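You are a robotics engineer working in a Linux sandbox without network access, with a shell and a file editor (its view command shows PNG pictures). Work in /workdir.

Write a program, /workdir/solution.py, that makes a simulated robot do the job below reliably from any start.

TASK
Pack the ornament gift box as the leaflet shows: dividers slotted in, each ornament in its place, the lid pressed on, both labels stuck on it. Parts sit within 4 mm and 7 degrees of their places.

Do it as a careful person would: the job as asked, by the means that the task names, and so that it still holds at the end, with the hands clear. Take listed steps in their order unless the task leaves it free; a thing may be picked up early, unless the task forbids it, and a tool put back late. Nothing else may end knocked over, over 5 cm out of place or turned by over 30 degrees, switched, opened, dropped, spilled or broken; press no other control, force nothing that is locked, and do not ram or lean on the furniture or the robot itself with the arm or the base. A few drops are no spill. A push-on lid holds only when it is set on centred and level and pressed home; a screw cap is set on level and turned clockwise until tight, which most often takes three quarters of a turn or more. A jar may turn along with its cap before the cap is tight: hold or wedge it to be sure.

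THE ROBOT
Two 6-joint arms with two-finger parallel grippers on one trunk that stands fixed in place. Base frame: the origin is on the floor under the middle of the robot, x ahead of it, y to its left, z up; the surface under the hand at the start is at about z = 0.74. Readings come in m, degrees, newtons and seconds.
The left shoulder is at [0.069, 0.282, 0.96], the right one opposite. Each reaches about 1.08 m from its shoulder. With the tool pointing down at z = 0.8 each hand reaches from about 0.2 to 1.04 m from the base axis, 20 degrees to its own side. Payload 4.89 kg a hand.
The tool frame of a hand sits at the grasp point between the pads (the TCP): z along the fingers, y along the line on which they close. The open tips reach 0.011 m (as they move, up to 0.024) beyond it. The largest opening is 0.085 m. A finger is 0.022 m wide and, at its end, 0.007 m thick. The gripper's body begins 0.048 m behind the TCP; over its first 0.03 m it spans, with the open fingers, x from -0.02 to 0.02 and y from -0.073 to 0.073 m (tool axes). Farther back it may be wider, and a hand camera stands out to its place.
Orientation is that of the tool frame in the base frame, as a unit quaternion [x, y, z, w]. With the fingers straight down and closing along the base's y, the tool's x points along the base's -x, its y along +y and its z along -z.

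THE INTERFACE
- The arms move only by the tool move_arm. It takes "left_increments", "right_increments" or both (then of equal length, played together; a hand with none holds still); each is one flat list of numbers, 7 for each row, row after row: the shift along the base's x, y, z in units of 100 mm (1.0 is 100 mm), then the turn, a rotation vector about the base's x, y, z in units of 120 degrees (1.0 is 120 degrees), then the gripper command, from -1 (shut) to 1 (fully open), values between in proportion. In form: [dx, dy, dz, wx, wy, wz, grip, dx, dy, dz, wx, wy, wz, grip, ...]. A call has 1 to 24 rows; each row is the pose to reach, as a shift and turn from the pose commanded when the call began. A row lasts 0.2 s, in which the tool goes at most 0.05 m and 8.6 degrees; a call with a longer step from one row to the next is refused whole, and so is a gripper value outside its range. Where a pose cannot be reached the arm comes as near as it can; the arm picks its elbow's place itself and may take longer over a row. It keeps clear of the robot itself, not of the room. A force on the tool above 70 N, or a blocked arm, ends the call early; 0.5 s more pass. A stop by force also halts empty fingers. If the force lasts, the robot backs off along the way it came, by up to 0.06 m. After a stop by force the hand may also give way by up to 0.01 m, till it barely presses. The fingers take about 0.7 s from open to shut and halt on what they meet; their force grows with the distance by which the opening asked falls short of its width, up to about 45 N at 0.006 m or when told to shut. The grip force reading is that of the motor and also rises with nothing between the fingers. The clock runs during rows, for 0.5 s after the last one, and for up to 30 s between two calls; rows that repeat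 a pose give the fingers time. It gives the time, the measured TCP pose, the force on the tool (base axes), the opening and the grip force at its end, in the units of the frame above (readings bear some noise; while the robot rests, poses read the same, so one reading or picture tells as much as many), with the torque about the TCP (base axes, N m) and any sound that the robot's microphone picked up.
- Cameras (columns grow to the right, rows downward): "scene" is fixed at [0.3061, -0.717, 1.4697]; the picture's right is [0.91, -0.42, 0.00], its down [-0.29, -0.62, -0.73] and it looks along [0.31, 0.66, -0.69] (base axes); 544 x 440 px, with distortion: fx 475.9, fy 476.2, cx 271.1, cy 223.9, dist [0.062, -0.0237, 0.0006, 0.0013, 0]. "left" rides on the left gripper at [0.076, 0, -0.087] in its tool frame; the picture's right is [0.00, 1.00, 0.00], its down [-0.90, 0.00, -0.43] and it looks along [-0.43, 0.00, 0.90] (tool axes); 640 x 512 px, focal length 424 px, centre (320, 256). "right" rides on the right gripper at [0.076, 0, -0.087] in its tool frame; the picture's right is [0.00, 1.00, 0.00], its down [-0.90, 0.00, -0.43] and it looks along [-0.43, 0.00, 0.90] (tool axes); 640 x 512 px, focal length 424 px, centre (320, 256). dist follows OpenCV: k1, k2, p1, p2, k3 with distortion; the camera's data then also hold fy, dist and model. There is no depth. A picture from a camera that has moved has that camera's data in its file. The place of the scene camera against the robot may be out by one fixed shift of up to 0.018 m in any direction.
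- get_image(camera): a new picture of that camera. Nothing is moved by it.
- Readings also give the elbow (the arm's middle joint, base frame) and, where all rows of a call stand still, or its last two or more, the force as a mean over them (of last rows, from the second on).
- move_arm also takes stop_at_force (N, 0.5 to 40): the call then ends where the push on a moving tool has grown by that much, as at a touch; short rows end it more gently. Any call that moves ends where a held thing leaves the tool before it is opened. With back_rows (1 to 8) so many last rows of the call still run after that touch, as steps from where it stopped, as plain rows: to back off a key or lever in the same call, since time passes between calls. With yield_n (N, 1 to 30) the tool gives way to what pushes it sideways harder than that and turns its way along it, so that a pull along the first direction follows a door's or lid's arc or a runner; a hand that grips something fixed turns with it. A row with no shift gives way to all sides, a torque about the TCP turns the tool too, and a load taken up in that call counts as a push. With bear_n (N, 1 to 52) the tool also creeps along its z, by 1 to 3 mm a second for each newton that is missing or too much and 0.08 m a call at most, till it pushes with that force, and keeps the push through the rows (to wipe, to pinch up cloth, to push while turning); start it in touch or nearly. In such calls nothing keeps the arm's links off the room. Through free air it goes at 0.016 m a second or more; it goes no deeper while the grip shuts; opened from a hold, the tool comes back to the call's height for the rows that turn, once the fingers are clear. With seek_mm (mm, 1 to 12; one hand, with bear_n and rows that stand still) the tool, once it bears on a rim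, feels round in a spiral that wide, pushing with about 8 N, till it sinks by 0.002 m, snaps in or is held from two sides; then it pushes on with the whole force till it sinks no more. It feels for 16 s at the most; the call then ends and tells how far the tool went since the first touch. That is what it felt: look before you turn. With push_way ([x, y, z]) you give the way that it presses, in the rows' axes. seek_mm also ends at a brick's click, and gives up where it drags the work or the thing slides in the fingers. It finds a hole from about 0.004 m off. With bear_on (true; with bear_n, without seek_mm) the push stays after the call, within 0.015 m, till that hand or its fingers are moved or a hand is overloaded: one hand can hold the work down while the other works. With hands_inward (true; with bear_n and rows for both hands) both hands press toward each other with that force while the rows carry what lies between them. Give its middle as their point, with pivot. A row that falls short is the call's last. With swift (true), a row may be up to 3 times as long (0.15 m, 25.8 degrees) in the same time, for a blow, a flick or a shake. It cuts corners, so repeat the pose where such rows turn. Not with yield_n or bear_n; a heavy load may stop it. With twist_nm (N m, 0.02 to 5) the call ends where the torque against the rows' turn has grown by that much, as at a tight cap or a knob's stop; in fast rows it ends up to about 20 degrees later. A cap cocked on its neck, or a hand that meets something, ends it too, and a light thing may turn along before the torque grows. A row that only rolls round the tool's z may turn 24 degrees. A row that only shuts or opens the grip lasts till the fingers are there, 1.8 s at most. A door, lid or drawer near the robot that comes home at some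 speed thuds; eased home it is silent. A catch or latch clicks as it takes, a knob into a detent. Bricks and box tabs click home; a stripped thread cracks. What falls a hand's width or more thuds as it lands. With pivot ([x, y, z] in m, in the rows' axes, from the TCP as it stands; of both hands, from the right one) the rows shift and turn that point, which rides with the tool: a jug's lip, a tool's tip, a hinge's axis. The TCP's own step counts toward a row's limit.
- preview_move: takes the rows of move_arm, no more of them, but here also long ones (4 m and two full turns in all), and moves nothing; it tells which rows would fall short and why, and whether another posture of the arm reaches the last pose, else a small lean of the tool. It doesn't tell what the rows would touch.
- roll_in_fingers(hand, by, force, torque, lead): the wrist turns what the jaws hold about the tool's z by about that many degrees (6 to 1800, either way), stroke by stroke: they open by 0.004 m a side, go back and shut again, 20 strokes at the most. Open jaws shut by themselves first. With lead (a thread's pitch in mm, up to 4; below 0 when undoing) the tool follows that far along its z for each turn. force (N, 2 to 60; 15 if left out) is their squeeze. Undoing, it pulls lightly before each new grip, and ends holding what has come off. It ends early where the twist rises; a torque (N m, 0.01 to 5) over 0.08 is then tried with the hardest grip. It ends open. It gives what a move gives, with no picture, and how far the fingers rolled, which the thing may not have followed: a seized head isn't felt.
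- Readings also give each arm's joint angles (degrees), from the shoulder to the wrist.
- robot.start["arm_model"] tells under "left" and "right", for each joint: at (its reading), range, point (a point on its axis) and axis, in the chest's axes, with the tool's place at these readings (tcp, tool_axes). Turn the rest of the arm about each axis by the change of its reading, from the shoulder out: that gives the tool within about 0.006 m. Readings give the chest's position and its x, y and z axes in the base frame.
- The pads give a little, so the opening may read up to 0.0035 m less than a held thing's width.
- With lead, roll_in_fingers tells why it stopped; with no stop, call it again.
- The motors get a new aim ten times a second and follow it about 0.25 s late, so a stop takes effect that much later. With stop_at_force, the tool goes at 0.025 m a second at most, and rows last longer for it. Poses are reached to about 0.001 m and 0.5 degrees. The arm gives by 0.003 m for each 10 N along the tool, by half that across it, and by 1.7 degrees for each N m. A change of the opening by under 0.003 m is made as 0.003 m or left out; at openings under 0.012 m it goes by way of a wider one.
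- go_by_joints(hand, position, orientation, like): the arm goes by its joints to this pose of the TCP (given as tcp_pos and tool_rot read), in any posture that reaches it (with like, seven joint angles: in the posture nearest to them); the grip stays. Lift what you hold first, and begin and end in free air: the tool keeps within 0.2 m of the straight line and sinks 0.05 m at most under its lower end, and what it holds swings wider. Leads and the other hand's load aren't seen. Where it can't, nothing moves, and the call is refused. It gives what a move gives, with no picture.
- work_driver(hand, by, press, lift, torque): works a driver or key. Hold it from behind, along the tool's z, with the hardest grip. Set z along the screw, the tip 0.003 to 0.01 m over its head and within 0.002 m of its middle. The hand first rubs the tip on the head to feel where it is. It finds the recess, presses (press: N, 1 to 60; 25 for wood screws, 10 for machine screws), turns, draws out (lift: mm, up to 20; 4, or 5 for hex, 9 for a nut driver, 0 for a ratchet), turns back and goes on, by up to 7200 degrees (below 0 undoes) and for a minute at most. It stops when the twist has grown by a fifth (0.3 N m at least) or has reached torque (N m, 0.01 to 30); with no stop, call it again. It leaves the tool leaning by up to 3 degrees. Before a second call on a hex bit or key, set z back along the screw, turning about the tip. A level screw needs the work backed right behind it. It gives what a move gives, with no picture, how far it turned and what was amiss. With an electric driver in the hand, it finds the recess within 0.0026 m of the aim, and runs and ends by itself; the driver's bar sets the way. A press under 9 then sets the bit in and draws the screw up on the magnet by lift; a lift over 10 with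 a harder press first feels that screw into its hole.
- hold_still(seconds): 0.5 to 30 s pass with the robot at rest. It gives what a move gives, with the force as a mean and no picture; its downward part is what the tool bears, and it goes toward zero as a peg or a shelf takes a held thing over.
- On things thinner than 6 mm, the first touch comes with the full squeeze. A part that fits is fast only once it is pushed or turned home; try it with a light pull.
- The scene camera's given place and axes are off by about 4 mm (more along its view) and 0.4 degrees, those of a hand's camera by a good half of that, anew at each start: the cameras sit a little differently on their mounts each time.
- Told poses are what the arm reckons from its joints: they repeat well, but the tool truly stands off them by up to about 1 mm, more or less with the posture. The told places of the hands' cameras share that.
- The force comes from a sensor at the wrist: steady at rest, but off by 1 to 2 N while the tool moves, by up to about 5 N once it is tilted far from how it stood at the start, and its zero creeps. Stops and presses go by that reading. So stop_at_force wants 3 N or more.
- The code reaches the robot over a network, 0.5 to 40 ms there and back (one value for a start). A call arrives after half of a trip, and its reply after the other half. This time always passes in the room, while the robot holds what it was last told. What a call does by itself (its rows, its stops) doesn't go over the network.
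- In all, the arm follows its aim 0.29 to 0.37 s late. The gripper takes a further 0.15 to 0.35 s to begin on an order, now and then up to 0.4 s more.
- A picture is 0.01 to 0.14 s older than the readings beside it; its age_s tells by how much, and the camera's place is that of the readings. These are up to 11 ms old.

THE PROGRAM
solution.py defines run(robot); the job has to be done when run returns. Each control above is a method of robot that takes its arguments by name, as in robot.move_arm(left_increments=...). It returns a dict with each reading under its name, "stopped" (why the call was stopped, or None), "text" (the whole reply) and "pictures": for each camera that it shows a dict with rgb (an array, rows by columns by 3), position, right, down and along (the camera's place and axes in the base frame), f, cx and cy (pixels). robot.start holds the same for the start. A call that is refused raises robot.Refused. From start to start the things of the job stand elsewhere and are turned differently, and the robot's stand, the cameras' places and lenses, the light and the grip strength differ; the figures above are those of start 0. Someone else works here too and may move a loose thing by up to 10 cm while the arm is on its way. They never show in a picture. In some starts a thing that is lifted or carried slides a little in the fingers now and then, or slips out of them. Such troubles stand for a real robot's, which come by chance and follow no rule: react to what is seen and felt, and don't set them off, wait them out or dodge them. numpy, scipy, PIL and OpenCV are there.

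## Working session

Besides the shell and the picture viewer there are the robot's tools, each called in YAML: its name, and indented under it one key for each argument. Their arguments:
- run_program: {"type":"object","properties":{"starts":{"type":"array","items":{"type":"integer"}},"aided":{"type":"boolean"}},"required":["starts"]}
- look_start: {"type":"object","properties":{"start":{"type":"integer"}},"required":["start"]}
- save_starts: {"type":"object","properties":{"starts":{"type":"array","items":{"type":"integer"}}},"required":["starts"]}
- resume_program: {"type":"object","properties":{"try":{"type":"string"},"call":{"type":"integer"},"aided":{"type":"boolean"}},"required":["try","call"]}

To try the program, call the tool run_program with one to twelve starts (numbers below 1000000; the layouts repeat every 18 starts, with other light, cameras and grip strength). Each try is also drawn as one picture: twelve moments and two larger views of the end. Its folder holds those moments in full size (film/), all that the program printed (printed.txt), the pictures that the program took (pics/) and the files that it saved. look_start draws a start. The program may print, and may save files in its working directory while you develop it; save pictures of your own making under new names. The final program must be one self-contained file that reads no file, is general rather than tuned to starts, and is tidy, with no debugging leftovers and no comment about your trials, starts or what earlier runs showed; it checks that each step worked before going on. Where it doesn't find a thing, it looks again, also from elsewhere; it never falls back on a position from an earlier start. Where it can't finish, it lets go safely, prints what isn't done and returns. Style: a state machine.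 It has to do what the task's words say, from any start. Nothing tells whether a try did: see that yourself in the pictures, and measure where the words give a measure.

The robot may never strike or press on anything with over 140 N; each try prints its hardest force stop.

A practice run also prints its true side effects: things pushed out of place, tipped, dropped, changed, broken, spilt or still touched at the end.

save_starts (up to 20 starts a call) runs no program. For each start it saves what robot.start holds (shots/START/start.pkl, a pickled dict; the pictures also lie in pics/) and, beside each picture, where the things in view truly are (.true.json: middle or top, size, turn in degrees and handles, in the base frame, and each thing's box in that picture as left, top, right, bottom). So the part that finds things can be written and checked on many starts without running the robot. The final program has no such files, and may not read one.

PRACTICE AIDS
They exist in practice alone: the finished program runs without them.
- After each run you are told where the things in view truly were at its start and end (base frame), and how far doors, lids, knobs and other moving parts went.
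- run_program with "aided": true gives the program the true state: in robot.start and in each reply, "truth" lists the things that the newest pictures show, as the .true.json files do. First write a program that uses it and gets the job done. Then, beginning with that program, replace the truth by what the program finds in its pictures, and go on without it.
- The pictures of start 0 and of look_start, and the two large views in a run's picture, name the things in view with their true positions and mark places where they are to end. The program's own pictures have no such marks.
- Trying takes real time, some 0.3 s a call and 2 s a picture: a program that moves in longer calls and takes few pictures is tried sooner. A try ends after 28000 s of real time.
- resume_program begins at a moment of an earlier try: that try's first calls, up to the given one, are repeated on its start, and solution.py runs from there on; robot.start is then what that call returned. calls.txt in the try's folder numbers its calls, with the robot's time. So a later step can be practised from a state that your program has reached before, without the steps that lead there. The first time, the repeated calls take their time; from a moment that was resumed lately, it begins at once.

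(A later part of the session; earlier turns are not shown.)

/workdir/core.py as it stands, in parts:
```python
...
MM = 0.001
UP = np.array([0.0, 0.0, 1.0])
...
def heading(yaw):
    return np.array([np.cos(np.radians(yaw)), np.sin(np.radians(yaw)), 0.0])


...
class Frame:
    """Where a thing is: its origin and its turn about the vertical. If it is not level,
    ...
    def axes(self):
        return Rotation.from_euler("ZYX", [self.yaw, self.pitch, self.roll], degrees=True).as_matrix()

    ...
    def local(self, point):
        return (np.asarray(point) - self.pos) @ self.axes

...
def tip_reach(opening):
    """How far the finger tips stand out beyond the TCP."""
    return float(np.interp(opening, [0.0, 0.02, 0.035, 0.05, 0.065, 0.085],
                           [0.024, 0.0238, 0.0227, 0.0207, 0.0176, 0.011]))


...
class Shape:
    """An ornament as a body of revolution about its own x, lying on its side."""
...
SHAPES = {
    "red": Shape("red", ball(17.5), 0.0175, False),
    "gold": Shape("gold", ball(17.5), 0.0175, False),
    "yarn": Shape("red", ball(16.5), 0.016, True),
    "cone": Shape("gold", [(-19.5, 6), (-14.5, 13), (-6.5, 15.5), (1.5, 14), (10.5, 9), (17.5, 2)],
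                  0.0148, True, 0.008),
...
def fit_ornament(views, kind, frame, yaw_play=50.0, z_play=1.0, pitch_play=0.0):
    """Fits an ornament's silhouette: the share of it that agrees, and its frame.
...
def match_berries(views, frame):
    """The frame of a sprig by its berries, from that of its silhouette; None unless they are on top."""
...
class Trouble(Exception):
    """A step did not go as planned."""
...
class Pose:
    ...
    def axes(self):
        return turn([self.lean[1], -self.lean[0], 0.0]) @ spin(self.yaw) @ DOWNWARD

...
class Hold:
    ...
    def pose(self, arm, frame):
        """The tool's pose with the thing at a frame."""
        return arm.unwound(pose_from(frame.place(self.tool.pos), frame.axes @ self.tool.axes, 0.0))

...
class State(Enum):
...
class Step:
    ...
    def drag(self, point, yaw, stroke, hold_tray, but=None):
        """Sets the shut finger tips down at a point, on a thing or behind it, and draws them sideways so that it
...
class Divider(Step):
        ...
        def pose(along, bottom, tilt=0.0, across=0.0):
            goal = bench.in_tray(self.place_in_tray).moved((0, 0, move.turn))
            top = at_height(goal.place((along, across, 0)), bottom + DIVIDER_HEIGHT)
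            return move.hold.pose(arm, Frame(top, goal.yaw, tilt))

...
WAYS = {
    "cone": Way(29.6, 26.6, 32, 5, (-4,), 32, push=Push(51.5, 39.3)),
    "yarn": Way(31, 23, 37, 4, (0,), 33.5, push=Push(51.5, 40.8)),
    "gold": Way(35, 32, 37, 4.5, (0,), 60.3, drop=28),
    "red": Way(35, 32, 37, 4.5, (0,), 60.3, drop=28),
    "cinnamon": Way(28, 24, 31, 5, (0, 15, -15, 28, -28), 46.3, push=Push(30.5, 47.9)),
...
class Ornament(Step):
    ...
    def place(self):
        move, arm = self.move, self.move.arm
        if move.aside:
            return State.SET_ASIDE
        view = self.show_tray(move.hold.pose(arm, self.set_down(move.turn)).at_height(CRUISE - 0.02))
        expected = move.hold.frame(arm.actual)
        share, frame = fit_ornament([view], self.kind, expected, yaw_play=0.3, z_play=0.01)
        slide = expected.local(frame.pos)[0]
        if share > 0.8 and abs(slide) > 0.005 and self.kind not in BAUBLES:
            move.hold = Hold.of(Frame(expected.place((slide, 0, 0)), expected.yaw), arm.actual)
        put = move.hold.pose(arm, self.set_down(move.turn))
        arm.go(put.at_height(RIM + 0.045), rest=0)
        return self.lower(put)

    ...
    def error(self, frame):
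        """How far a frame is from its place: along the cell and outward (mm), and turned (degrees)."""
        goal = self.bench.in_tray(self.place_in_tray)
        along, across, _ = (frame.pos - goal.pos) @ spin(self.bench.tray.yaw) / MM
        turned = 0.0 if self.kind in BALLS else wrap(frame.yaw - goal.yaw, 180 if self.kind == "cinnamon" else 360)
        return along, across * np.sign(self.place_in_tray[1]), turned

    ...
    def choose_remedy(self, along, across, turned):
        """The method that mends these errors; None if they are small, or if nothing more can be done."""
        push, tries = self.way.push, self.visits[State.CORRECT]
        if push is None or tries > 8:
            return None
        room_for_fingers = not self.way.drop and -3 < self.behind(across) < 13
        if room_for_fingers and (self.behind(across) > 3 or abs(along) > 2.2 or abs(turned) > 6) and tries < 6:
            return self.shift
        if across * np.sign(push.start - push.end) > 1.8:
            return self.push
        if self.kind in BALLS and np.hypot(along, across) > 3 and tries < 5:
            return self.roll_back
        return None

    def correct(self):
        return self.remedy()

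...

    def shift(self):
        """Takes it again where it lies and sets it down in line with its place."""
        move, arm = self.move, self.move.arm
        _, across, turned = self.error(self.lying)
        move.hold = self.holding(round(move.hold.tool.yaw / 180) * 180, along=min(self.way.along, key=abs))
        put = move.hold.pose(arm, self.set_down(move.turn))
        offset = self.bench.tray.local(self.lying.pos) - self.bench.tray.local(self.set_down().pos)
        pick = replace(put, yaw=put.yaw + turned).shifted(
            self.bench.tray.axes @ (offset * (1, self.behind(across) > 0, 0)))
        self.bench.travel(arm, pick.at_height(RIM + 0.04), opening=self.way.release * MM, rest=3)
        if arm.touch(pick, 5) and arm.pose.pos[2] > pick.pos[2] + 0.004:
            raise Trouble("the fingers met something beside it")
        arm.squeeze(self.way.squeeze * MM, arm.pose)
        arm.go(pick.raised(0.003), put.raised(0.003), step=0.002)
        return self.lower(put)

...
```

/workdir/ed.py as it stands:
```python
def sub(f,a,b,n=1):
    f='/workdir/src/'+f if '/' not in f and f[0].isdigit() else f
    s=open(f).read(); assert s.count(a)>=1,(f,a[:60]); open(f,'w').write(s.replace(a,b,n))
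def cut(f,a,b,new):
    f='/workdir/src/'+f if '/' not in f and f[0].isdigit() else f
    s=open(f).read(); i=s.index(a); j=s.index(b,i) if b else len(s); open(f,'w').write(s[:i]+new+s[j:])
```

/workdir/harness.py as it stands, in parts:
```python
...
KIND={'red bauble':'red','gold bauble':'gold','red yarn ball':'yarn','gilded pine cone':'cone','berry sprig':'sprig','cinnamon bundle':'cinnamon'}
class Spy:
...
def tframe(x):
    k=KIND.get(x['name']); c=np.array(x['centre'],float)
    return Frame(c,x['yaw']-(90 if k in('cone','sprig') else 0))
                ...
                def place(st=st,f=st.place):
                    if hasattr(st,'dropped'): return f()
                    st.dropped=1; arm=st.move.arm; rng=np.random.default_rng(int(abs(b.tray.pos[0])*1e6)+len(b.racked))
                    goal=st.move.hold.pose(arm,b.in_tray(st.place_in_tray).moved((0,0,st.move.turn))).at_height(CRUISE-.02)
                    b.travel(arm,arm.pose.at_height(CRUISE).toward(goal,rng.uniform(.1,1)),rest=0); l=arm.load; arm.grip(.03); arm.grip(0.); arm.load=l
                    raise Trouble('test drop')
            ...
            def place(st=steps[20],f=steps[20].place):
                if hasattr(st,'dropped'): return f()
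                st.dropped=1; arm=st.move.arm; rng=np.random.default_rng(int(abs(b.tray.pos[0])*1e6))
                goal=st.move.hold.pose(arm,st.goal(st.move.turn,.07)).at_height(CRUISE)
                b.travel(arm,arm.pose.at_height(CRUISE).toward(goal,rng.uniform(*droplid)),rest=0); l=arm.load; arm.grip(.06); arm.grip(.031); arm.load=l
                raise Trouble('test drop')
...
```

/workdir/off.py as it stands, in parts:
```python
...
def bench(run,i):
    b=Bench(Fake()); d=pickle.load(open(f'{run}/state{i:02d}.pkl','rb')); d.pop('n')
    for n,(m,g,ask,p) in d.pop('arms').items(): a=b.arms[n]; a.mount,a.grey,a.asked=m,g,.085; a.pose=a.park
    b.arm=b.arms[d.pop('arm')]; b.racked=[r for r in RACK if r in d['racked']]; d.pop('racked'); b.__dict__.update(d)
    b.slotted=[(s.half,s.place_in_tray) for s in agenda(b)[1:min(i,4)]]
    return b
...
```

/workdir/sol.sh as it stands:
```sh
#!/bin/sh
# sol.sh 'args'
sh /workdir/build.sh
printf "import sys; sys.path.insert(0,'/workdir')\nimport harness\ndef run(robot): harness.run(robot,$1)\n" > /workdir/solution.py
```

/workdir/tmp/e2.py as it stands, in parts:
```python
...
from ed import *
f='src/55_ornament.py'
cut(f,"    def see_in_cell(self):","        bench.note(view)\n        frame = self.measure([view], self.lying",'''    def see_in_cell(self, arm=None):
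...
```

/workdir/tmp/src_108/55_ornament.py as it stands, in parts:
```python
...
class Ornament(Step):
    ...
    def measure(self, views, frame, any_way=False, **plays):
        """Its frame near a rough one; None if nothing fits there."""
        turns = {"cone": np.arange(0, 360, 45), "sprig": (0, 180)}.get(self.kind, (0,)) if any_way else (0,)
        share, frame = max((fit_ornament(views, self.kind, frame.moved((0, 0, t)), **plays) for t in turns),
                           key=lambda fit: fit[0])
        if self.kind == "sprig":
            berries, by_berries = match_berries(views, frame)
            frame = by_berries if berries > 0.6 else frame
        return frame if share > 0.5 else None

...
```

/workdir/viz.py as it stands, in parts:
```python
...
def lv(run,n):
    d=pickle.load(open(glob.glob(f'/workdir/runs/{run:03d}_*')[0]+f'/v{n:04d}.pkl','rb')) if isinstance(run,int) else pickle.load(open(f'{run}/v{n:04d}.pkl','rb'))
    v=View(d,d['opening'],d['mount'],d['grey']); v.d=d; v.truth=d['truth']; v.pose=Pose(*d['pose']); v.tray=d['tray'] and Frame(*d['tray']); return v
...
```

```bash
cd /workdir && cat > t_sp4.py <<'E'
from viz import *
import harness,re,core
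D=[]
for f in sorted(glob.glob('runs/105_*/log.txt')+glob.glob('runs/115_*/log.txt')):
    run=f[:-8]
    for blk in re.split(r'\n(?=#)',open(f).read()):
        k={'#4 ':'cone','#5 ':'cone','#6 ':'yarn','#7 ':'yarn','#12':'cinnamon','#13':'cinnamon','#14':'sprig','#15':'sprig'}.get(blk[:3])
        if not k: continue
        a=int(re.findall(r'pick>place @(\d+)',blk)[-1]); b=int(re.findall(r'place>check @(\d+)',blk)[-1])
        ns=[n for n in range(a+1,b+1) if glob.glob(f'{run}/v{n:04d}.pkl')]
        v=lv(run,ns[0]); xs=[x for x in v.truth if harness.KIND.get(x['name'])==k and x['centre'][2]>.8]
        if not xs: continue
        T=harness.tframe(xs[0]); tw=round((T.yaw-v.pose.yaw)/180)*(k!='yarn')
        exp=Frame(v.pose.pos+v.pose.axes[:,2]*(tip_reach(WAYS[k].width*MM)-WAYS[k].depth*MM),v.pose.yaw+tw*180)
        al=min(WAYS[k].along,key=lambda a:abs(exp.local(T.pos)[0]*1000+a)); exp=Frame(exp.place((-al*MM,0,0)),exp.yaw)
        D.append((k,tw%2,v,exp,T))
def ev(k):
    for tw in(0,1):
        A=[]
        for kk,t,v,exp,T in D:
            if kk==k and t==tw:
                s,g=fit_ornament([v],k,exp,yaw_play=.3,z_play=.01); A.append((s,(exp.local(g.pos)-exp.local(T.pos))[0]*1000,exp.local(g.pos)[0]*1000,exp.local(T.pos)[0]*1000))
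        if A: A=np.array(A); print(k,tw,len(A),'mean',A.mean(0).round(2),'sd',A.std(0).round(2),'max seen',abs(A[:,2]).max().round(1),'max true',abs(A[:,3]).max().round(1))
for k in('cone','yarn','cinnamon','sprig'): ev(k)
for p in ([(-47.5,5),(-35.5,12),(0,14),(31,13),(43,5)],[(-47.5,5),(-35.5,12),(0,14),(28,13),(42,8)],[(-47.5,5),(-35.5,12),(0,14),(28,12),(43,8)]):
    SHAPES['sprig']=Shape('green',p,.014,gaps=.007); print(p); ev('sprig')
E
python3 t_sp4.py
```

```text
cone 0 25 mean [0.7 2.6 2.9 0.3] sd [0.1 2.1 2.2 0.7] max seen 7.0 max true 1.5
cone 1 23 mean [0.9 2.6 3.1 0.6] sd [0.1 1.5 1.4 0.8] max seen 5.0 max true 2.6
yarn 0 48 mean [ 0.9 -0.5 -0.6 -0.1] sd [0.1 0.8 1.  1. ] max seen 5.9 max true 5.0
cinnamon 0 26 mean [ 1.   0.9  0.8 -0.1] sd [0.  0.8 0.9 0.8] max seen 3.0 max true 2.2
cinnamon 1 22 mean [ 1.  -1.1 -0.8  0.3] sd [0.  0.7 1.  0.7] max seen 3.4 max true 1.9
sprig 0 28 mean [0.8 3.5 4.  0.6] sd [0.1 0.8 1.1 0.8] max seen 6.1 max true 1.8
sprig 1 20 mean [0.9 0.6 0.9 0.4] sd [0.  0.9 0.9 0.9] max seen 2.7 max true 2.3
[(-47.5, 5), (-35.5, 12), (0, 14), (31, 13), (43, 5)]
sprig 0 28 mean [0.8 2.4 3.  0.6] sd [0.1 1.2 1.2 0.8] max seen 5.2 max true 1.8
sprig 1 20 mean [ 0.9 -1.9 -1.5  0.4] sd [0.  0.9 0.9 0.9] max seen 2.7 max true 2.3
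[(-47.5, 5), (-35.5, 12), (0, 14), (28, 13), (42, 8)]
sprig 0 28 mean [0.8 1.8 2.4 0.6] sd [0.  1.1 1.3 0.8] max seen 4.6 max true 1.8
sprig 1 20 mean [ 0.9 -2.7 -2.3  0.4] sd [0.  0.8 0.9 0.9] max seen 3.5 max true 2.3
[(-47.5, 5), (-35.5, 12), (0, 14), (28, 12), (43, 8)]
sprig 0 28 mean [0.8 1.6 2.2 0.6] sd [0.  1.1 1.3 0.8] max seen 4.6 max true 1.8
sprig 1 20 mean [ 0.9 -3.6 -3.2  0.4] sd [0.  1.  0.9 0.9] max seen 4.7 max true 2.3
```

```bash
cd /workdir && cat > e1.py <<'E'
from ed import *
sub('55_ornament.py','''        slide = expected.local(frame.pos)[0]
''','''        if self.kind == "sprig":
            frame = match_berries([view], frame) or frame
        slide = expected.local(frame.pos)[0]
''')
sub('55_ornament.py','''            return self.roll_back
        return None
''','''            return self.roll_back
        if self.kind == "sprig" and abs(along) > 2.5 and tries < 5:
            return self.slide
        return None
''')
sub('55_ornament.py','''    def shift(self):
''','''    def slide(self):
        """Slides it along its cell, under the finger tips."""
        stroke = -self.error(self.lying)[0] * MM * heading(self.bench.tray.yaw)
        if not self.drag(self.lying.pos + self.shape.rest * UP, self.bench.tray.yaw + 90, stroke, True):
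            raise Trouble("no arm can slide it")
        self.lying, self.pushed_to = replace(self.lying, pos=self.lying.pos + stroke), None
        return State.CHECK

    def shift(self):
''')
E
grep -c "def slide" src/55_ornament.py; python3 e1.py; sh sol.sh "rolled={14:(4,0),15:(-4,0)},only=(0,1,2,3,12,13,14,15)"; awk 'length>120' core.py; python3 -c "import core"; grep -c "def slide" src/55_ornament.py
```

```text
0
1
```

run_program:
  starts: [162,163,164]
  aided: true

```text
start 162: the program ran to its end; ended at 619 s after 282 calls; force stops 0; side effects: none; picture: runs/116_start162/film.png
truly, at the start (base frame, m): large kraft tray middle [0.674, -0.017, 0.762], turned -93.0 degrees; long divider middle [0.795, -0.016, 0.764], turned -89.0 degrees; short divider middle [0.829, -0.016, 0.764], turned -89.0 degrees; short divider middle [0.863, -0.015, 0.764], turned -89.0 degrees; red bauble middle [0.613, 0.173, 0.764], turned 70.0 degrees; red bauble middle [0.479, 0.311, 0.76], turned 46.0 degrees; gold bauble middle [0.717, 0.26, 0.764], turned -2.0 degrees; gold bauble middle [0.827, 0.187, 0.764], turned -169.0 degrees; red yarn ball middle [0.83, 0.093, 0.756], turned 101.0 degrees; red yarn ball middle [0.407, 0.286, 0.756], turned -175.0 degrees; gilded pine cone middle [0.731, 0.326, 0.759], turned -180.0 degrees; gilded pine cone middle [0.732, 0.206, 0.759], turned 0.0 degrees; berry sprig middle [0.717, 0.413, 0.757], turned 57.0 degrees; cinnamon bundle middle [0.845, 0.329, 0.756], turned -90.0 degrees; berry sprig middle [0.509, 0.053, 0.754], turned 179.0 degrees; cinnamon bundle middle [1.006, 0.342, 0.752], turned -86.0 degrees
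truly, at the end (base frame, m): large kraft tray middle [0.673, -0.017, 0.762], turned -93.0 degrees; long divider middle [0.673, -0.017, 0.762], turned -93.0 degrees; short divider middle [0.676, 0.041, 0.762], turned -180.0 degrees; short divider middle [0.67, -0.074, 0.762], turned 177.0 degrees; red bauble middle [0.613, 0.173, 0.764], turned 70.0 degrees; gold bauble middle [0.717, 0.26, 0.764], turned -2.0 degrees; gold bauble middle [0.827, 0.187, 0.764], turned -169.0 degrees; red yarn ball middle [0.83, 0.093, 0.756], turned 101.0 degrees; gilded pine cone middle [0.731, 0.326, 0.76], turned -180.0 degrees; gilded pine cone middle [0.732, 0.206, 0.76], turned 0.0 degrees; berry sprig middle [0.694, -0.018, 0.758], turned -3.0 degrees; cinnamon bundle middle [0.611, -0.015, 0.756], turned -93.0 degrees; berry sprig middle [0.65, -0.015, 0.758], turned 177.0 degrees; cinnamon bundle middle [0.733, -0.022, 0.756], turned -93.0 degrees; striped price label middle [0.473, -0.164, 0.78], turned 19.0 degrees; plain caution label middle [0.494, -0.224, 0.78], turned 19.0 degrees
The box is packed.
calls 282 pics 59 t 619.4

start 163: the program ran to its end; ended at 603 s after 285 calls; force stops 0; side effects: none; picture: runs/116_start163/film.png
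truly, at the start (base frame, m): large kraft tray middle [0.718, -0.04, 0.762], turned -91.0 degrees; long divider middle [0.84, -0.054, 0.764], turned -100.0 degrees; short divider middle [0.874, -0.06, 0.764], turned -100.0 degrees; short divider middle [0.907, -0.066, 0.764], turned -100.0 degrees; red bauble middle [0.585, 0.425, 0.76], turned -40.0 degrees; red bauble middle [0.57, 0.105, 0.76], turned -2.0 degrees; gold bauble middle [0.462, 0.294, 0.76], turned -93.0 degrees; gold bauble middle [0.675, 0.185, 0.764], turned -102.0 degrees; red yarn ball middle [0.593, -0.073, 0.756], turned -86.0 degrees; red yarn ball middle [0.571, 0.207, 0.756], turned 78.0 degrees; gilded pine cone middle [0.773, 0.32, 0.759], turned 180.0 degrees; gilded pine cone middle [0.773, 0.2, 0.759], turned 0.0 degrees; berry sprig middle [0.856, 0.285, 0.758], turned 148.0 degrees; cinnamon bundle middle [0.903, 0.152, 0.756], turned -95.0 degrees; berry sprig middle [1.008, 0.29, 0.754], turned 35.0 degrees; cinnamon bundle middle [0.813, 0.462, 0.752], turned 32.0 degrees
truly, at the end (base frame, m): large kraft tray middle [0.716, -0.041, 0.762], turned -91.0 degrees; long divider middle [0.715, -0.041, 0.762], turned -91.0 degrees; short divider middle [0.717, 0.016, 0.762], turned 179.0 degrees; short divider middle [0.715, -0.098, 0.762], turned 179.0 degrees; red bauble middle [0.585, 0.425, 0.76], turned -40.0 degrees; red bauble middle [0.57, 0.105, 0.76], turned -2.0 degrees; gold bauble middle [0.462, 0.294, 0.76], turned -93.0 degrees; gold bauble middle [0.675, 0.185, 0.764], turned -102.0 degrees; red yarn ball middle [0.593, -0.073, 0.756], turned -86.0 degrees; red yarn ball middle [0.571, 0.207, 0.756], turned 78.0 degrees; gilded pine cone middle [0.773, 0.32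, 0.76], turned 180.0 degrees; gilded pine cone middle [0.773, 0.2, 0.76], turned 0.0 degrees; berry sprig middle [0.693, -0.04, 0.758], turned 179.0 degrees; cinnamon bundle middle [0.653, -0.04, 0.756], turned -91.0 degrees; berry sprig middle [0.737, -0.04, 0.758], turned -1.0 degrees; cinnamon bundle middle [0.777, -0.043, 0.756], turned 89.0 degrees
The box is packed.
calls 285 pics 58 t 603.2

start 164: the program ran to its end; ended at 574 s after 269 calls; force stops 0; side effects: none; picture: runs/116_start164/film.png
truly, at the start (base frame, m): large kraft tray middle [0.46, 0.019, 0.762], turned 175.0 degrees; long divider middle [0.673, -0.016, 0.764], turned -73.0 degrees; short divider middle [0.705, -0.006, 0.764], turned -73.0 degrees; short divider middle [0.738, 0.003, 0.764], turned -73.0 degrees; red bauble middle [0.395, 0.298, 0.76], turned -24.0 degrees; red bauble middle [0.645, 0.492, 0.756], turned 125.0 degrees; gold bauble middle [0.338, 0.161, 0.76], turned -31.0 degrees; gold bauble middle [0.508, 0.212, 0.764], turned 23.0 degrees; red yarn ball middle [0.727, 0.388, 0.76], turned 85.0 degrees; red yarn ball middle [0.717, 0.463, 0.756], turned 27.0 degrees; gilded pine cone middle [0.623, 0.37, 0.759], turned 180.0 degrees; gilded pine cone middle [0.623, 0.25, 0.759], turned 0.0 degrees; berry sprig middle [0.812, 0.305, 0.754], turned -7.0 degrees; cinnamon bundle middle [0.437, 0.448, 0.752], turned -158.0 degrees; berry sprig middle [0.678, 0.248, 0.758], turned 0.0 degrees; cinnamon bundle middle [0.741, 0.188, 0.756], turned 81.0 degrees
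truly, at the end (base frame, m): large kraft tray middle [0.46, 0.018, 0.762], turned 175.0 degrees; long divider middle [0.459, 0.018, 0.762], turned 175.0 degrees; short divider middle [0.402, 0.023, 0.762], turned -95.0 degrees; short divider middle [0.517, 0.012, 0.762], turned -95.0 degrees; red bauble middle [0.395, 0.298, 0.76], turned -24.0 degrees; gold bauble middle [0.338, 0.161, 0.76], turned -31.0 degrees; gold bauble middle [0.508, 0.212, 0.764], turned 23.0 degrees; berry sprig middle [0.461, 0.04, 0.758], turned 85.0 degrees; cinnamon bundle middle [0.466, 0.078, 0.756], turned 177.0 degrees; berry sprig middle [0.457, -0.005, 0.758], turned -95.0 degrees; cinnamon bundle middle [0.453, -0.045, 0.756], turned 175.0 degrees; striped price label middle [0.479, -0.235, 0.78], turned 13.0 degrees; plain caution label middle [0.493, -0.298, 0.78], turned 13.0 degrees; clear rosette lid middle [0.661, -0.299, 0.766], turned -95.0 degrees; label dispenser middle [0.51, -0.261, 0.76], turned -77.0 degrees; stock card middle [0.615, 0.31, 0.744], turned -90.0 degrees
The box is packed.
calls 269 pics 55 t 574.5
```

```bash
cd /workdir && for f in runs/116_*/log.txt; do awk '/^#14 /,0' $f | grep -v "find>\|pick>\|place>" | sed -E 's/ cpu [0-9]+//; s/trayerr \[[^]]*\]//' | cut -c1-130; done
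```

```text
#14 the first berry sprig  @207 t=453
   check>correct @228 err [ 4.3  9.9 -1.5]  TRUE [ 4.3 10.6 -1. ] tilt 0
   correct>check @232 push
   check>correct @234 err [ 3.6  1.  -1.3]  TRUE [3.8 1.5 0. ] tilt 0
   correct>check @242 slide
   check>done @245 err [ 1.1  1.2 -1.2] seen 1.7 -1.2  TRUE [1.8 1.4 0. ] tilt 0
#15 the second berry sprig  @245 t=530
   check>correct @263 err [ 6.9  5.4 -0.2]  TRUE [6.5 6.  1. ] tilt 0
   correct>check @267 push
   check>correct @269 err [ 6.3 -0.9 -1.6]  TRUE [ 6.1 -1.   0. ] tilt 0
   correct>check @277 slide
   check>done @280 err [ 0.4 -1.  -1.5] seen 1.1 -1.5  TRUE [ 0.1 -0.7  0. ] tilt 0
The box is packed.
calls 282 pics 59 t 619.4
#14 the first berry sprig  @198 t=422
   check>correct @219 err [ 4.6  9.6 -0.4]  TRUE [4.5 9.4 0. ] tilt 0
   correct>check @223 push
   check>correct @225 err [ 3.7  0.8 -0.5]  TRUE [3.6 0.4 0. ] tilt 0
   correct>check @233 slide
   check>correct @236 err [ 0.8  2.4 -0.6]  TRUE [0.6 3.3 0. ] tilt 0
   correct>check @240 push
   check>done @242 err [ 0.4  0.5 -0.6] seen 0.7 -0.6  TRUE [0.6 1.3 0. ] tilt 0
#15 the second berry sprig  @242 t=516
   set_aside>find @256
   check>correct @278 err [ 2.4  7.8 -0.4]  TRUE [2.5 8.3 0. ] tilt 0
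   correct>check @282 push
   check>done @284 err [ 1.4 -0.9 -1. ] seen 1.6 -1.0  TRUE [ 1.4 -0.7  0. ] tilt 0
The box is packed.
calls 285 pics 58 t 603.2
#14 the first berry sprig  @180 t=382
   set_aside>find @194
   check>correct @216 err [ 5.3  9.4 -0.8]  TRUE [5.4 8.9 0. ] tilt 0
   correct>check @220 push
   check>correct @222 err [ 4.2  0.5 -1.4]  TRUE [ 4.1 -0.3  0. ] tilt 0
   correct>check @230 slide
   check>done @233 err [ 1.1  0.6 -0.8] seen 1.2 -0.8  TRUE [1.1 0.5 0. ] tilt 0
#15 the second berry sprig  @233 t=493
   check>correct @251 err [ 4.   8.7 -1. ]  TRUE [ 3.7  9.1 -1. ] tilt 0
   correct>check @255 push
   check>correct @257 err [ 3.1  0.7 -0.8]  TRUE [3.  1.1 0. ] tilt 0
   correct>check @265 slide
   check>done @268 err [ 1.   0.4 -1.1] seen 1.0 -1.1  TRUE [0.9 0.3 0. ] tilt 0
The box is packed.
calls 269 pics 55 t 574.5
```

```bash
cd /workdir && awk '/^#1 /,/^#12/' runs/116_start162/log.txt | sed -E 's/ cpu [0-9]+//' | cut -c1-130; awk '/^#21 /,0' runs/115_start154/log.txt | sed -E 's/ cpu [0-9]+//; s/trayerr \[[^]]*\]//' | cut -c1-130;  awk '/^#8 /,/^#10/; /^#16 /,/^#18/' runs/115_start158/log.txt | sed -E 's/ cpu [0-9]+//; s/trayerr \[[^]]*\]//' | cut -c1-130; grep -h LAB runs/115_*/log.txt | sed -E 's/.*LAB (\[[^]]*\]).*/\1/' | tr '\n' ' '
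```

```text
#1 the long divider  @47 t=143
   find>pick @49
   pick>place @57 right lean 0 yaw 91 open 18 w 2.7 
   place>check @70 trayerr [ 1.5 -0.4 -0.1]
   check>done @78 trayerr [ 1.7 -1.  -0. ]
#2 the first short divider  @78 t=196
   find>pick @80
   pick>place @88 right lean 0 yaw 91 open 18 w 2.7 
   place>check @98 trayerr [ 1.4 -0.5 -0.1]
   check>done @106 trayerr [ 1.8 -0.8  0.3]
#3 the second short divider  @106 t=244
   find>pick @108
   pick>place @117 right lean 0 yaw 92 open 18 w 2.7 
   place>check @127 trayerr [ 1.6 -0.9  0.3]
   check>done @135 trayerr [ 1.7 -0.2  0. ]
#12 the first cinnamon bundle  @135 t=300
#21 the price label  @480 t=957
   find>pick @482
      preview 487 left hand would fall short: row 3, 4, 5 (row 3: the arm would meet the other arm; short by 0.024 m and 4.0 degre
   pick>place @497 right lean 45 yaw 113 open 33 w 0.5 
the price label: the right arm has no free way
   recover>check @513
   check>done @515 seen 1.7 0.0 
#22 the caution label  @515 t=1043
   find>pick @517
   pick>place @528 right lean 45 yaw -68 open 33 w 0.5 
   place>check @556 
   check>done @558 seen 1.7 0.0 
The box is packed.
calls 559 pics 115 t 1138.9
#8 the first gold bauble  @260 t=532
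   find>pick @263
   pick>place @271 left lean 48 yaw 16 open 51 w 34.8 
   place>check @277 
   check>done @279 err [2.7 0.7 0. ] seen 2.8 0.0  TRUE [ 5.1 -0.   0. ] tilt 63
#9 the second gold bauble  @279 t=566
   find>pick @281
   pick>place @290 left lean 48 yaw 16 open 51 w 34.8 
   place>check @296 
   check>done @298 err [-0.5 -1.1  0. ] seen 1.2 0.0  TRUE [-2.3 -1.   0. ] tilt 49
#10 the first red bauble  @298 t=599
#16 straightening the first gold bauble  @444 t=863
   find>check @444
   check>correct @446 TRUE [ 3.4  0.1  0.  63. ] back [-1.1  0.2  0. ] ROLL 
   correct>check @451
   check>done @453 seen 2.3 0.0 TRUE [ 2.5 -0.2  0.  61. ] back [-0.2  0.1  0. ] 
#17 straightening the second gold bauble  @453 t=886
   find>check @453
   check>done @455 seen 0.7 0.0 TRUE [ 0.6 -0.8  0.  49. ] back [0.2 0.4 0. ] 
#18 straightening the first red bauble  @455 t=889
```

```bash
cd /workdir && cat src/60_lid.py
```

```text
# ------------------------------------------------------------------ the lid and its labels

LID_ON = RIM + 0.0025       # height of its top when it is home
BOW_MIDDLE = 0.008          # over the lid's top


def spot_bows(view):
    """The red patches that are too large for a ball, the largest first: each one's radius, and its place
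    if it is on a lid that lies on the table."""
    level = LID_TOP + BOW_MIDDLE
    gaps = disc(0.014 * view.scale(view.on_level(view.centre, level)))
    mask = cv2.morphologyEx((view.colours["red"] & view.clear).astype(np.uint8), cv2.MORPH_CLOSE, gaps)
    radii = cv2.distanceTransform(np.pad(mask, 1), cv2.DIST_L2, 5)[1:-1, 1:-1]
    peaks = np.argwhere((radii > 8) & (radii == cv2.dilate(radii, disc(25))))
    patches = [(radii[tuple(peak)] / view.scale(point), point)
               for peak, point in zip(peaks, view.on_level(peaks[:, ::-1], level))]
    return sorted((patch for patch in patches if 0.0163 < patch[0] < 0.03), key=lambda patch: -patch[0])


def fit_bow(view, point):
    return fit_ornament([view], "bow", Frame(point, 0.0), z_play=0.01)


def find_sloping_lid(views, point):
    """The lid at any height and slope, its bow being in line with a point in the first view:
    the share of its outline that agrees, and its frame."""
    spots = np.array([views[0].on_level(views[0].project(point), z) for z in np.arange(LID_TOP, RIM + 0.07, 0.002)])
    start = max((fit_ornament(views, "bow", Frame(spot, 0.0), z_play=10) for spot in spots[::4]), key=lambda f: f[0])
    ridges = [cv2.morphologyEx(view.smooth @ BLUISH, cv2.MORPH_TOPHAT, disc(7)) for view in views]
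    ridges = [np.clip(ridge / (20 + np.abs(view.smooth @ BLUISH)), 0, 0.2) * view.clear
              for view, ridge in zip(views, ridges)]
    bow, angles = start[1].pos, corners(span(90, 3), span(28, 4), span(28, 4))
    for reach in (0.005, 0.0025, 0.0015):
        axes = Rotation.from_euler("ZYX", angles, degrees=True).as_matrix()
        points = bow + (LID.points[::3] - BOW_MIDDLE * UP) @ axes.transpose(0, 2, 1)
        score = sum(view.lookup(cv2.dilate(ridge, disc(2 * reach * view.scale(bow))), view.project(points)).mean(1)
                    for view, ridge in zip(views, ridges))
        best = np.argsort(-score)[:40]
        angles = (angles[best, None] + 200 * reach * corners(*[span(2, 1)] * 3)).reshape(-1, 3)
    return max((fit_outline(views, LID, frame_from(bow - BOW_MIDDLE * way[:, 2], way), free=6)
                for way in axes[best[::5]]), key=lambda fit: fit[0])


class Lid(Step):
    """Takes the lid by its bow and presses it onto the tray."""

    def __init__(self, bench):
        super().__init__(bench, "the lid")
        self.snapped = False
        self.attempts = self.pushes = 0

    def measure(self):
        """Looks closely at each red thing that may be the bow until the lid shows under one."""
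        bench = self.bench
        patches = sorted((patch for view in bench.views for patch in spot_bows(view)
                          if bench.is_on_table(patch[1], view)), key=lambda patch: -patch[0])
        places = ([bench.lid.pos] if bench.lid else []) + [place for _, place in patches]
        for _ in range(5):
            if not places:
                break
            looked_at = places[0]
            view = bench.look_at(looked_at, 0.3, slant=10)
            seen = [place for _, place in spot_bows(view) if bench.is_on_table(place, view)]
            places = [place for place in seen + places if length(flat(place - looked_at)) > 0.05]
            for place in [place for place in seen if length(flat(place - looked_at)) <= 0.05][:1]:
                share, frame = fit_lid(view, fit_bow(view, place)[1].pos, LID_TOP)
                if share < 0.6:
                    views = [view] + bench.look_round(place)
                    share, frame = max((share, frame), find_sloping_lid(views, place), key=lambda fit: fit[0])
                if share > 0.35:
                    bench.lid = frame
                    bench.things = [t for t in bench.things if length(flat(t.frame.pos - frame.pos)) > 0.05]
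                    return True
        bench.lid = None
        return False

    def find(self):
        return State.PICK if self.measure() else State.SEARCH

    def goal(self, turned, height=0.0):
        return Frame(at_height(self.bench.tray.pos, LID_ON + height), self.bench.tray.yaw + turned)

    def plan(self):
        bench = self.bench
        clutter = bench.clutter(but=bench.lid)
        for lean in [np.zeros(3)] + [size * heading(way) for size in (10, 20, 30) for way in (0, 180, 90, 270)]:
            for arm in bench.nearer_first(bench.lid.pos):
                room, moves = bench.room(arm), []
                for twist, turned in itertools.product((90, 270, 0, 180), (0, 180)):
                    hold = Hold(tips_at((0, 0, 0.0025 + 0.0003 * length(lean)), twist, lean, 0.036))
                    pick, put = hold.pose(arm, bench.lid), hold.pose(arm, self.goal(turned))
                    if (self.grasp_gap(arm, pick, 0.06, 0.036, np.vstack([room, clutter])) >= 0
                            and bench.is_free(arm, [put, put.raised(0.07)], 0.036, room)):
                        turns = abs(pick.yaw - put.yaw) + 0.5 * abs(put.yaw - arm.outward(put.pos))
                        cost = turns + 200 * (twist % 180 == 0)
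                        moves.append((cost, len(moves), Move(arm, pick, 0.06, hold, turn=turned), put))
                for _, _, move, put in sorted(moves):
                    if self.can_go(arm, move.pick.backed(0.05), put.raised(0.07)):
                        return move
        raise Trouble("no arm can take it")

    def pick(self):
        bench = self.bench
        self.move = move = self.plan()
        view = self.hover()
        share, bow = fit_bow(view, bench.lid.place(BOW_MIDDLE * UP))
        if share < 0.5 or length(bow.pos - bench.lid.place(BOW_MIDDLE * UP)) > 0.004:
            return State.FIND
        if not bench.lid.pitch:
            share, frame = fit_outline([view], LID, home_in([view], LID, bench.lid, 0.003, 1.5)[1])
            move.pick = move.hold.pose(move.arm, frame if share > 0.25 else bench.lid)
        self.come_down()
        self.take(0.031, (0.032, 0.046), corners(span(0.1, 0.05), span(0.07, 0.035), (-0.015,)), 0.022)
        offset = self.goal(0.0).local(bench.lid.pos)
        if length(flat(offset)) < 0.005 and offset[2] < 0.02:
            return self.press_home()
        self.lift()
        bench.lid = None
        return State.PLACE

    def see_in_hand(self, view):
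        """Measures how it sits in the fingers, where it may have slid or turned."""
        tool = self.move.arm.actual
        frame = self.move.hold.frame(tool)
        share, bow = fit_bow(view, frame.pos + BOW_MIDDLE * UP)
        if share > 0.8:
            frame = Frame(at_height(bow.pos, frame.pos[2]), frame.yaw)
        spots = frame.pos + corners(span(0.005, 0.0006), (0.0,), span(0.005, 0.0008)) @ spin(tool.yaw).T
        score, lined = search_outline([view], LID, spots, frame.yaw + span(12, 0.25), 0.0006)
        if score > 0.2:
            frame = Frame(at_height(lined.pos, frame.pos[2]), lined.yaw)
        self.move.hold = Hold.of(frame, tool)

    def hook_corner(self, level):
        """Dips one corner over the tray's, draws it up against the walls and levels off."""
        arm, tray = self.move.arm, self.bench.tray
        corner = (-1) ** self.attempts * np.array([1.0, 1.0, 0.0])
        outward, dip = spin(tray.yaw) @ corner, spin(tray.yaw) @ (corner * (0.9, 1.2, 0.0))
        tipped = replace(level, lean=np.subtract(level.lean, 1.5 * dip)).raised(0.006)
        arm.go(tipped.shifted(0.004 * outward + 0.008 * UP), step=0.003)
        if arm.touch(tipped.shifted(0.004 * outward), 4):
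            raise Trouble("it caught on the tray's rim")
        arm.go(tipped.shifted(-0.0015 * outward), step=0.0005)
        if arm.touch(level.shifted(-0.0015 * outward), 5):
            raise Trouble("it caught on the tray's rim")

    def place(self):
        move, arm = self.move, self.move.arm

        def pose(height):
            return move.hold.pose(arm, self.goal(move.turn, height))

        self.see_in_hand(self.show_tray(pose(0.07)))
        arm.go(pose(0.036), step=0.015, rest=2)
        view = arm.look()
        self.bench.track_tray(view)
        self.see_in_hand(view)
        self.attempts += 1
        if self.attempts > 1:
            self.hook_corner(pose(0.026))
        else:
            arm.go(pose(0.036), step=0.003)
        if arm.touch(arm.pose.at_height(pose(0.004).pos[2]), 4) and arm.pose.pos[2] > pose(0.012).pos[2]:
            raise Trouble("it caught on the tray's rim")
        return self.press_home()

    def press_home(self):
        """Presses it down until it snaps. If it stays silent under two firm pushes, it is left like that."""
        arm = self.move.arm
        weight, seated = arm.force[2], self.move.hold.pose(arm, self.goal(0.0)).pos[2]
        for _ in range(30):
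            self.snapped = self.snapped or "snap" in str(arm.reading.get("heard"))
            if self.snapped or arm.force[2] - weight > 52:
                break
            arm.follow(arm.pose.raised(-0.0015), step=0.002)
        self.pushes += 1
        arm.follow(arm.pose.at_height(max(arm.actual.pos[2], seated)), step=0.003)
        arm.grip(0.06)
        arm.go(arm.pose.backed(0.05), step=0.015, rest=0)
        return State.CHECK

    def check(self):
        bench = self.bench
        bench.lid = bench.lid or self.goal(0.0)
        if not self.snapped and self.pushes < 2:
            return State.FIND
        view = bench.look_at(bench.tray.pos, 0.3, slant=10)
        if not bench.track_tray(view):
            bench.refind_tray(bench.arm)
            return State.CHECK
        share, bow = fit_bow(view, self.goal(0.0, BOW_MIDDLE).pos)
        if share < 0.4 or length(flat(bow.pos - bench.tray.pos)) > 0.008:
            self.snapped = False
            return State.FIND
        bench.lid, self.flaw = self.goal(0.0), None if self.snapped else "it did not snap home"
        return State.DONE


class Label(Step):
    """Peels a label off the dispenser and lays it on the lid, where the other hand holds it down as it is let go."""
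    vital = False
    PLACES = ((-0.0683, -0.0522), (0.068, -0.0523))     # on the lid
    FLAP = 0.0333           # from a label's free end to where it bends in front of the fingers
    STUB = 0.005            # from there to the finger tips
    DEPTH = 0.0115          # how deep its other end then sits between them
    LET_GO = 0.014          # the opening that frees it
    PRESSES = (0.033, 0.016, 0.0)       # openings at which the finger tips together cover its length

    def __init__(self, bench, name, index):
        super().__init__(bench, name)
        self.index = index
        self.outline = Outline([Edge(a, b, REDDER) for a, b, _ in sides(0.025, LABEL_WIDTHS[index] / 2, 0.0)], 0.003)
        self.end = Outline(LABEL_ENDS[index], 0.002)
        self.on_dispenser = Outline(LABEL_ENDS[index] + DISPENSER_EDGES, 0.003)
        self.carried = False

    def is_on_dispenser(self, view):
        return self.end.shows([view], self.bench.dispenser, 0.001) > 0.3

    def keep_facing(self, frame):
        """The dispenser's new frame, the same way round as before."""
        return Frame(frame.pos, frame.yaw + 180 * (abs(wrap(frame.yaw - self.bench.dispenser.yaw)) > 90))

    def find(self):
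        bench = self.bench
        view = bench.look_at(bench.dispenser.pos, 0.24, slant=10)
        score, frame = find_dispenser([view])
        if score < 0.35:
            return State.SEARCH
        bench.dispenser = self.keep_facing(fit_outline([view], DISPENSER, frame)[1])
        if not self.is_on_dispenser(view):
            raise Trouble("it is neither on the dispenser nor in its place")
        return State.PICK

    def search(self):
        super().search()
        score, frame = find_dispenser(self.bench.views)
        if score > 0.12:
            self.bench.dispenser = self.keep_facing(frame)
        return State.FIND

    def goal(self, index, turned):
        lid = Frame(at_height(self.bench.tray.pos, LID_ON), self.bench.tray.yaw + turned)
        return Frame(lid.place((*self.PLACES[index], 0.0)), lid.yaw)

    def laying(self, arm, goal, tool):
        """Poses from over the lid down to it, the tool turned and leaning as given. The label's free end comes
        straight down on its place and stays there while the fingers go round it, until that end lies flat."""
        lean, poses = length(tool.lean), []
        for angle in np.linspace(90 - lean, 0.4 * lean - 3, 5):
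            fold = goal.place(np.array([0.025, 0, 0]) + turn([0, angle, 0]) @ (-self.FLAP, 0, 0))
            poses.append(arm.unwound(tips_at(fold, goal.yaw + tool.yaw, lean * heading(goal.yaw)).backed(self.STUB)))
        return [poses[0].raised(0.025)] + poses

    def holding(self, arm, goal, laid, slack=0.0):
        """The pose in which the other hand has a finger tip's edge on the free end, clear of this hand
        but for a slack in the margin between them."""
        bench, other = self.bench, arm.partner
        body = np.vstack([arm.spheres(pose, opening) for pose, opening in (
            (laid, 0.0), (laid, self.LET_GO), (laid.backed(0.03), self.LET_GO))])
        blocks = np.vstack([bench.room(other, laid), block(bench.lid, (0, 0, 0), (0, 0, 0), 0.026)])
        choices = []
        for lean, way, twist in itertools.product(range(0, 41, 10), goal.yaw + 180 + span(90, 15), range(0, 360, 90)):
            to_middle = turn(-lean * heading(way + 90)) @ heading(way) * (0.0065 if twist % 180 else 0.011)
            pose = other.unwound(tips_at(goal.place((0.0185, 0, 0)) + to_middle, way + twist, lean * heading(way)))
            spheres = [other.spheres(p, 0.0) for p in (pose, pose.raised(0.01), pose.raised(0.01).backed(0.04))]
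            if all(s is not None for s in spheres):
                spheres = np.vstack(spheres)
                between = np.linalg.norm(spheres[:, None, :3] - body[:, :3], axis=-1) - spheres[:, 3:] - body[:, 3]
                choices.append((-min(between.min(), clearance(blocks, spheres)), len(choices), pose))
        blocks = np.vstack([blocks, bench.clutter()])
        for overlap, _, pose in sorted(choices)[:12]:
            if overlap < slack and bench.route(other, pose.raised(0.01).backed(0.04), blocks, other.park):
                return pose
        return None

    def pressing(self, arm, goal, side):
        """Poses just over the label for each opening with which it is pressed on."""
        return [arm.unwound(tips_at(goal.pos + 0.008 * UP, goal.yaw + side, opening=opening))
                for opening in self.PRESSES]

    def pinch(self, arm, index, side, lean):
        """The pose in which the fingers close on a label's end."""
        dispenser = self.bench.dispenser
        return arm.unwound(tips_at(dispenser.place((-0.0328, LABEL_ROWS[index], 0.0005)), dispenser.yaw + side,
                                   lean * heading(dispenser.yaw)))

    def find_move(self, index, turned):
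        """A way in which a label can be taken and laid, starting with both arms parked; None if there is none."""
        bench, goal = self.bench, self.goal(index, turned)
        for slope, arm, side in itertools.product((30, 45), bench.nearer_first(bench.dispenser.pos), (90, -90)):
            tool = Pose(np.zeros(3), side, (slope, 0, 0))
            poses, room = self.laying(arm, goal, tool), bench.room(arm)
            if not (bench.is_free(arm, poses + [poses[-1].backed(0.03)] + self.pressing(arm, goal, side), 0.033, room)
                    and self.holding(arm, goal, poses[-1])):
                continue
            for lean in (45, 38, 30):
                pick, opening = self.pinch(arm, index, side, lean), 0.046 * np.cos(np.radians(lean))
                way = bench.route(arm, pick.backed(0.03), room)
                if (way and bench.is_free(arm, [pick, pick.backed(0.03), pick.raised(0.05)], opening,
                                          np.vstack([room, bench.clutter()[2:]]))
                        and self.can_go(arm, pick.backed(0.03), poses[0]) and arm.reaches(*way, pick)):
                    return Move(arm, pick, opening, Hold(tool), turn=turned)
        return None

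    def plan(self):
        """The first label settles which way round both go on: so that the arms can do both."""
        bench = self.bench
        for arm in (bench.arm.partner, bench.arm):
            bench.make_way(arm)
        options = [[self.find_move(index, turned) for index in range(self.index, 2)]
                   for turned in ((0, 180) if bench.label_turn is None else (bench.label_turn,))]
        move = max(options, key=lambda moves: sum(
            100 + length(move.pick.lean) - length(move.hold.tool.lean) for move in moves if move))[0]
        if move is None:
            raise Trouble("no arm can take it")
        return move

    def pick(self):
        bench = self.bench
        self.move = move = self.plan()
        arm = move.arm
        bench.measure_tray(arm)
        bench.travel(arm, move.pick.backed(0.03), opening=move.opening, rest=2)
        view = arm.look()
        score, frame = home_in([view], self.on_dispenser, bench.dispenser, 0.004, 0.0)
        if score < 0.3:
            return State.FIND
        bench.dispenser = fit_outline([view], self.on_dispenser, frame, free=2)[1]
        move.pick = self.pinch(arm, self.index, move.hold.tool.yaw, length(move.pick.lean))
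        arm.go(move.pick.backed(0.025), rest=0)
        if arm.touch(move.pick, 5):
            raise Trouble("the fingers met something on the way to it")
        arm.grip(0.0)
        arm.go(move.pick.raised(0.05), step=0.005)
        if self.is_on_dispenser(arm.look()):
            raise Trouble("it did not come off the dispenser")
        self.carried, bench.label_turn = True, move.turn
        return State.PLACE

    def offset(self, view):
        """How far the hand has to be set along the label, for how deep it sits in the fingers.
        Its edge shows as a bright line between them."""
        tool, depths = self.move.arm.pose, np.arange(0.0, 0.026, 0.0002)
        points = tool.pos + corners((0.011,), span(0.003, 0.0002), tip_reach(0.0) - depths) @ tool.axes.T
        light = np.log(view.sample(view.rgb.mean(-1), view.project(points)).reshape(-1, len(depths)) + 10)
        ridge = light[4:-4] - np.maximum(light[:-8], light[8:])
        line = ridge[ridge[:, 30:50].mean(1).argmax(), 30:]
        bright = line[:20].mean()
        if bright < 0.3:
            return 0.0
        return 0.73 * (np.clip(depths[30 + np.cumsum(line - bright / 2).argmax()], 0.008, 0.02) - self.DEPTH)

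    def place(self):
        bench, move, arm = self.bench, self.move, self.move.arm
        other, side = arm.partner, move.hold.tool.yaw
        bench.travel(arm, self.laying(arm, self.goal(self.index, move.turn), move.hold.tool)[0], rest=2)
        view, measured = arm.look(), bench.tray
        offset = self.offset(view)
        if bench.track_tray(view) and length(bench.tray.pos - measured.pos) < 0.0045:
            bench.tray = measured
        else:
            bench.refind_tray(arm)
        goal = self.goal(self.index, move.turn)
        poses = self.laying(arm, Frame(goal.place((offset, 0, 0)), goal.yaw), move.hold.tool)
        holding = self.holding(arm, goal, poses[-1], 0.005)
        if holding is None:
            raise Trouble("the other hand cannot hold it down")
        bench.travel(arm, poses[0], rest=0)
        arm.go(poses[1].raised(0.006), step=0.01, rest=0)
        arm.go(*poses[1:], step=0.003, rest=2)
        bench.travel(other, holding.raised(0.01).backed(0.04), arm.pose, opening=0.0)
        other.go(holding.raised(0.01), step=0.008, rest=3)
        self.press(other)
        self.carried = False
        arm.grip(self.LET_GO)
        arm.go(arm.pose.backed(0.03), step=0.003)
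        other.follow(holding.raised(0.01), step=0.003, rest=0)
        other.go(other.pose.backed(0.04), step=0.01, rest=0)
        for pose, opening in zip(self.pressing(arm, goal, side), self.PRESSES):
            if opening == self.PRESSES[0]:
                bench.travel(arm, pose.raised(0.02), opening=opening)
            arm.go(pose, opening=opening, rest=4)
            self.press(arm)
            arm.follow(pose, step=0.003, rest=0)
        arm.go(arm.pose.at_height(CRUISE))
        return State.CHECK

    def check(self):
        bench = self.bench
        if bench.label_turn is None:
            return State.FIND
        goal = self.goal(self.index, bench.label_turn)
        for slant in (0, 25, 45):
            view = bench.look_at((goal.pos + at_height(bench.tray.pos, LID_ON)) / 2, 0.25, slant=slant)
            bench.track_tray(view)
            goal = self.goal(self.index, bench.label_turn)
            share, frame = home_in([view], self.outline, goal, 0.015, 12.0)
            if share > 0.55:
                self.judge(length(frame.pos - goal.pos) / MM, wrap(frame.yaw - goal.yaw))
                return State.DONE
        return State.FIND

    def recover(self):
        for arm in (self.bench.arm, self.bench.arm.partner):
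            if arm.pose.pos[2] < CRUISE - 0.03:
                arm.retreat(arm.pose.raised(0.03), step=0.006)
        return State.PLACE if self.carried else State.CHECK

    def let_go(self):
        if self.carried:
            self.put_down(self.move.arm)
```

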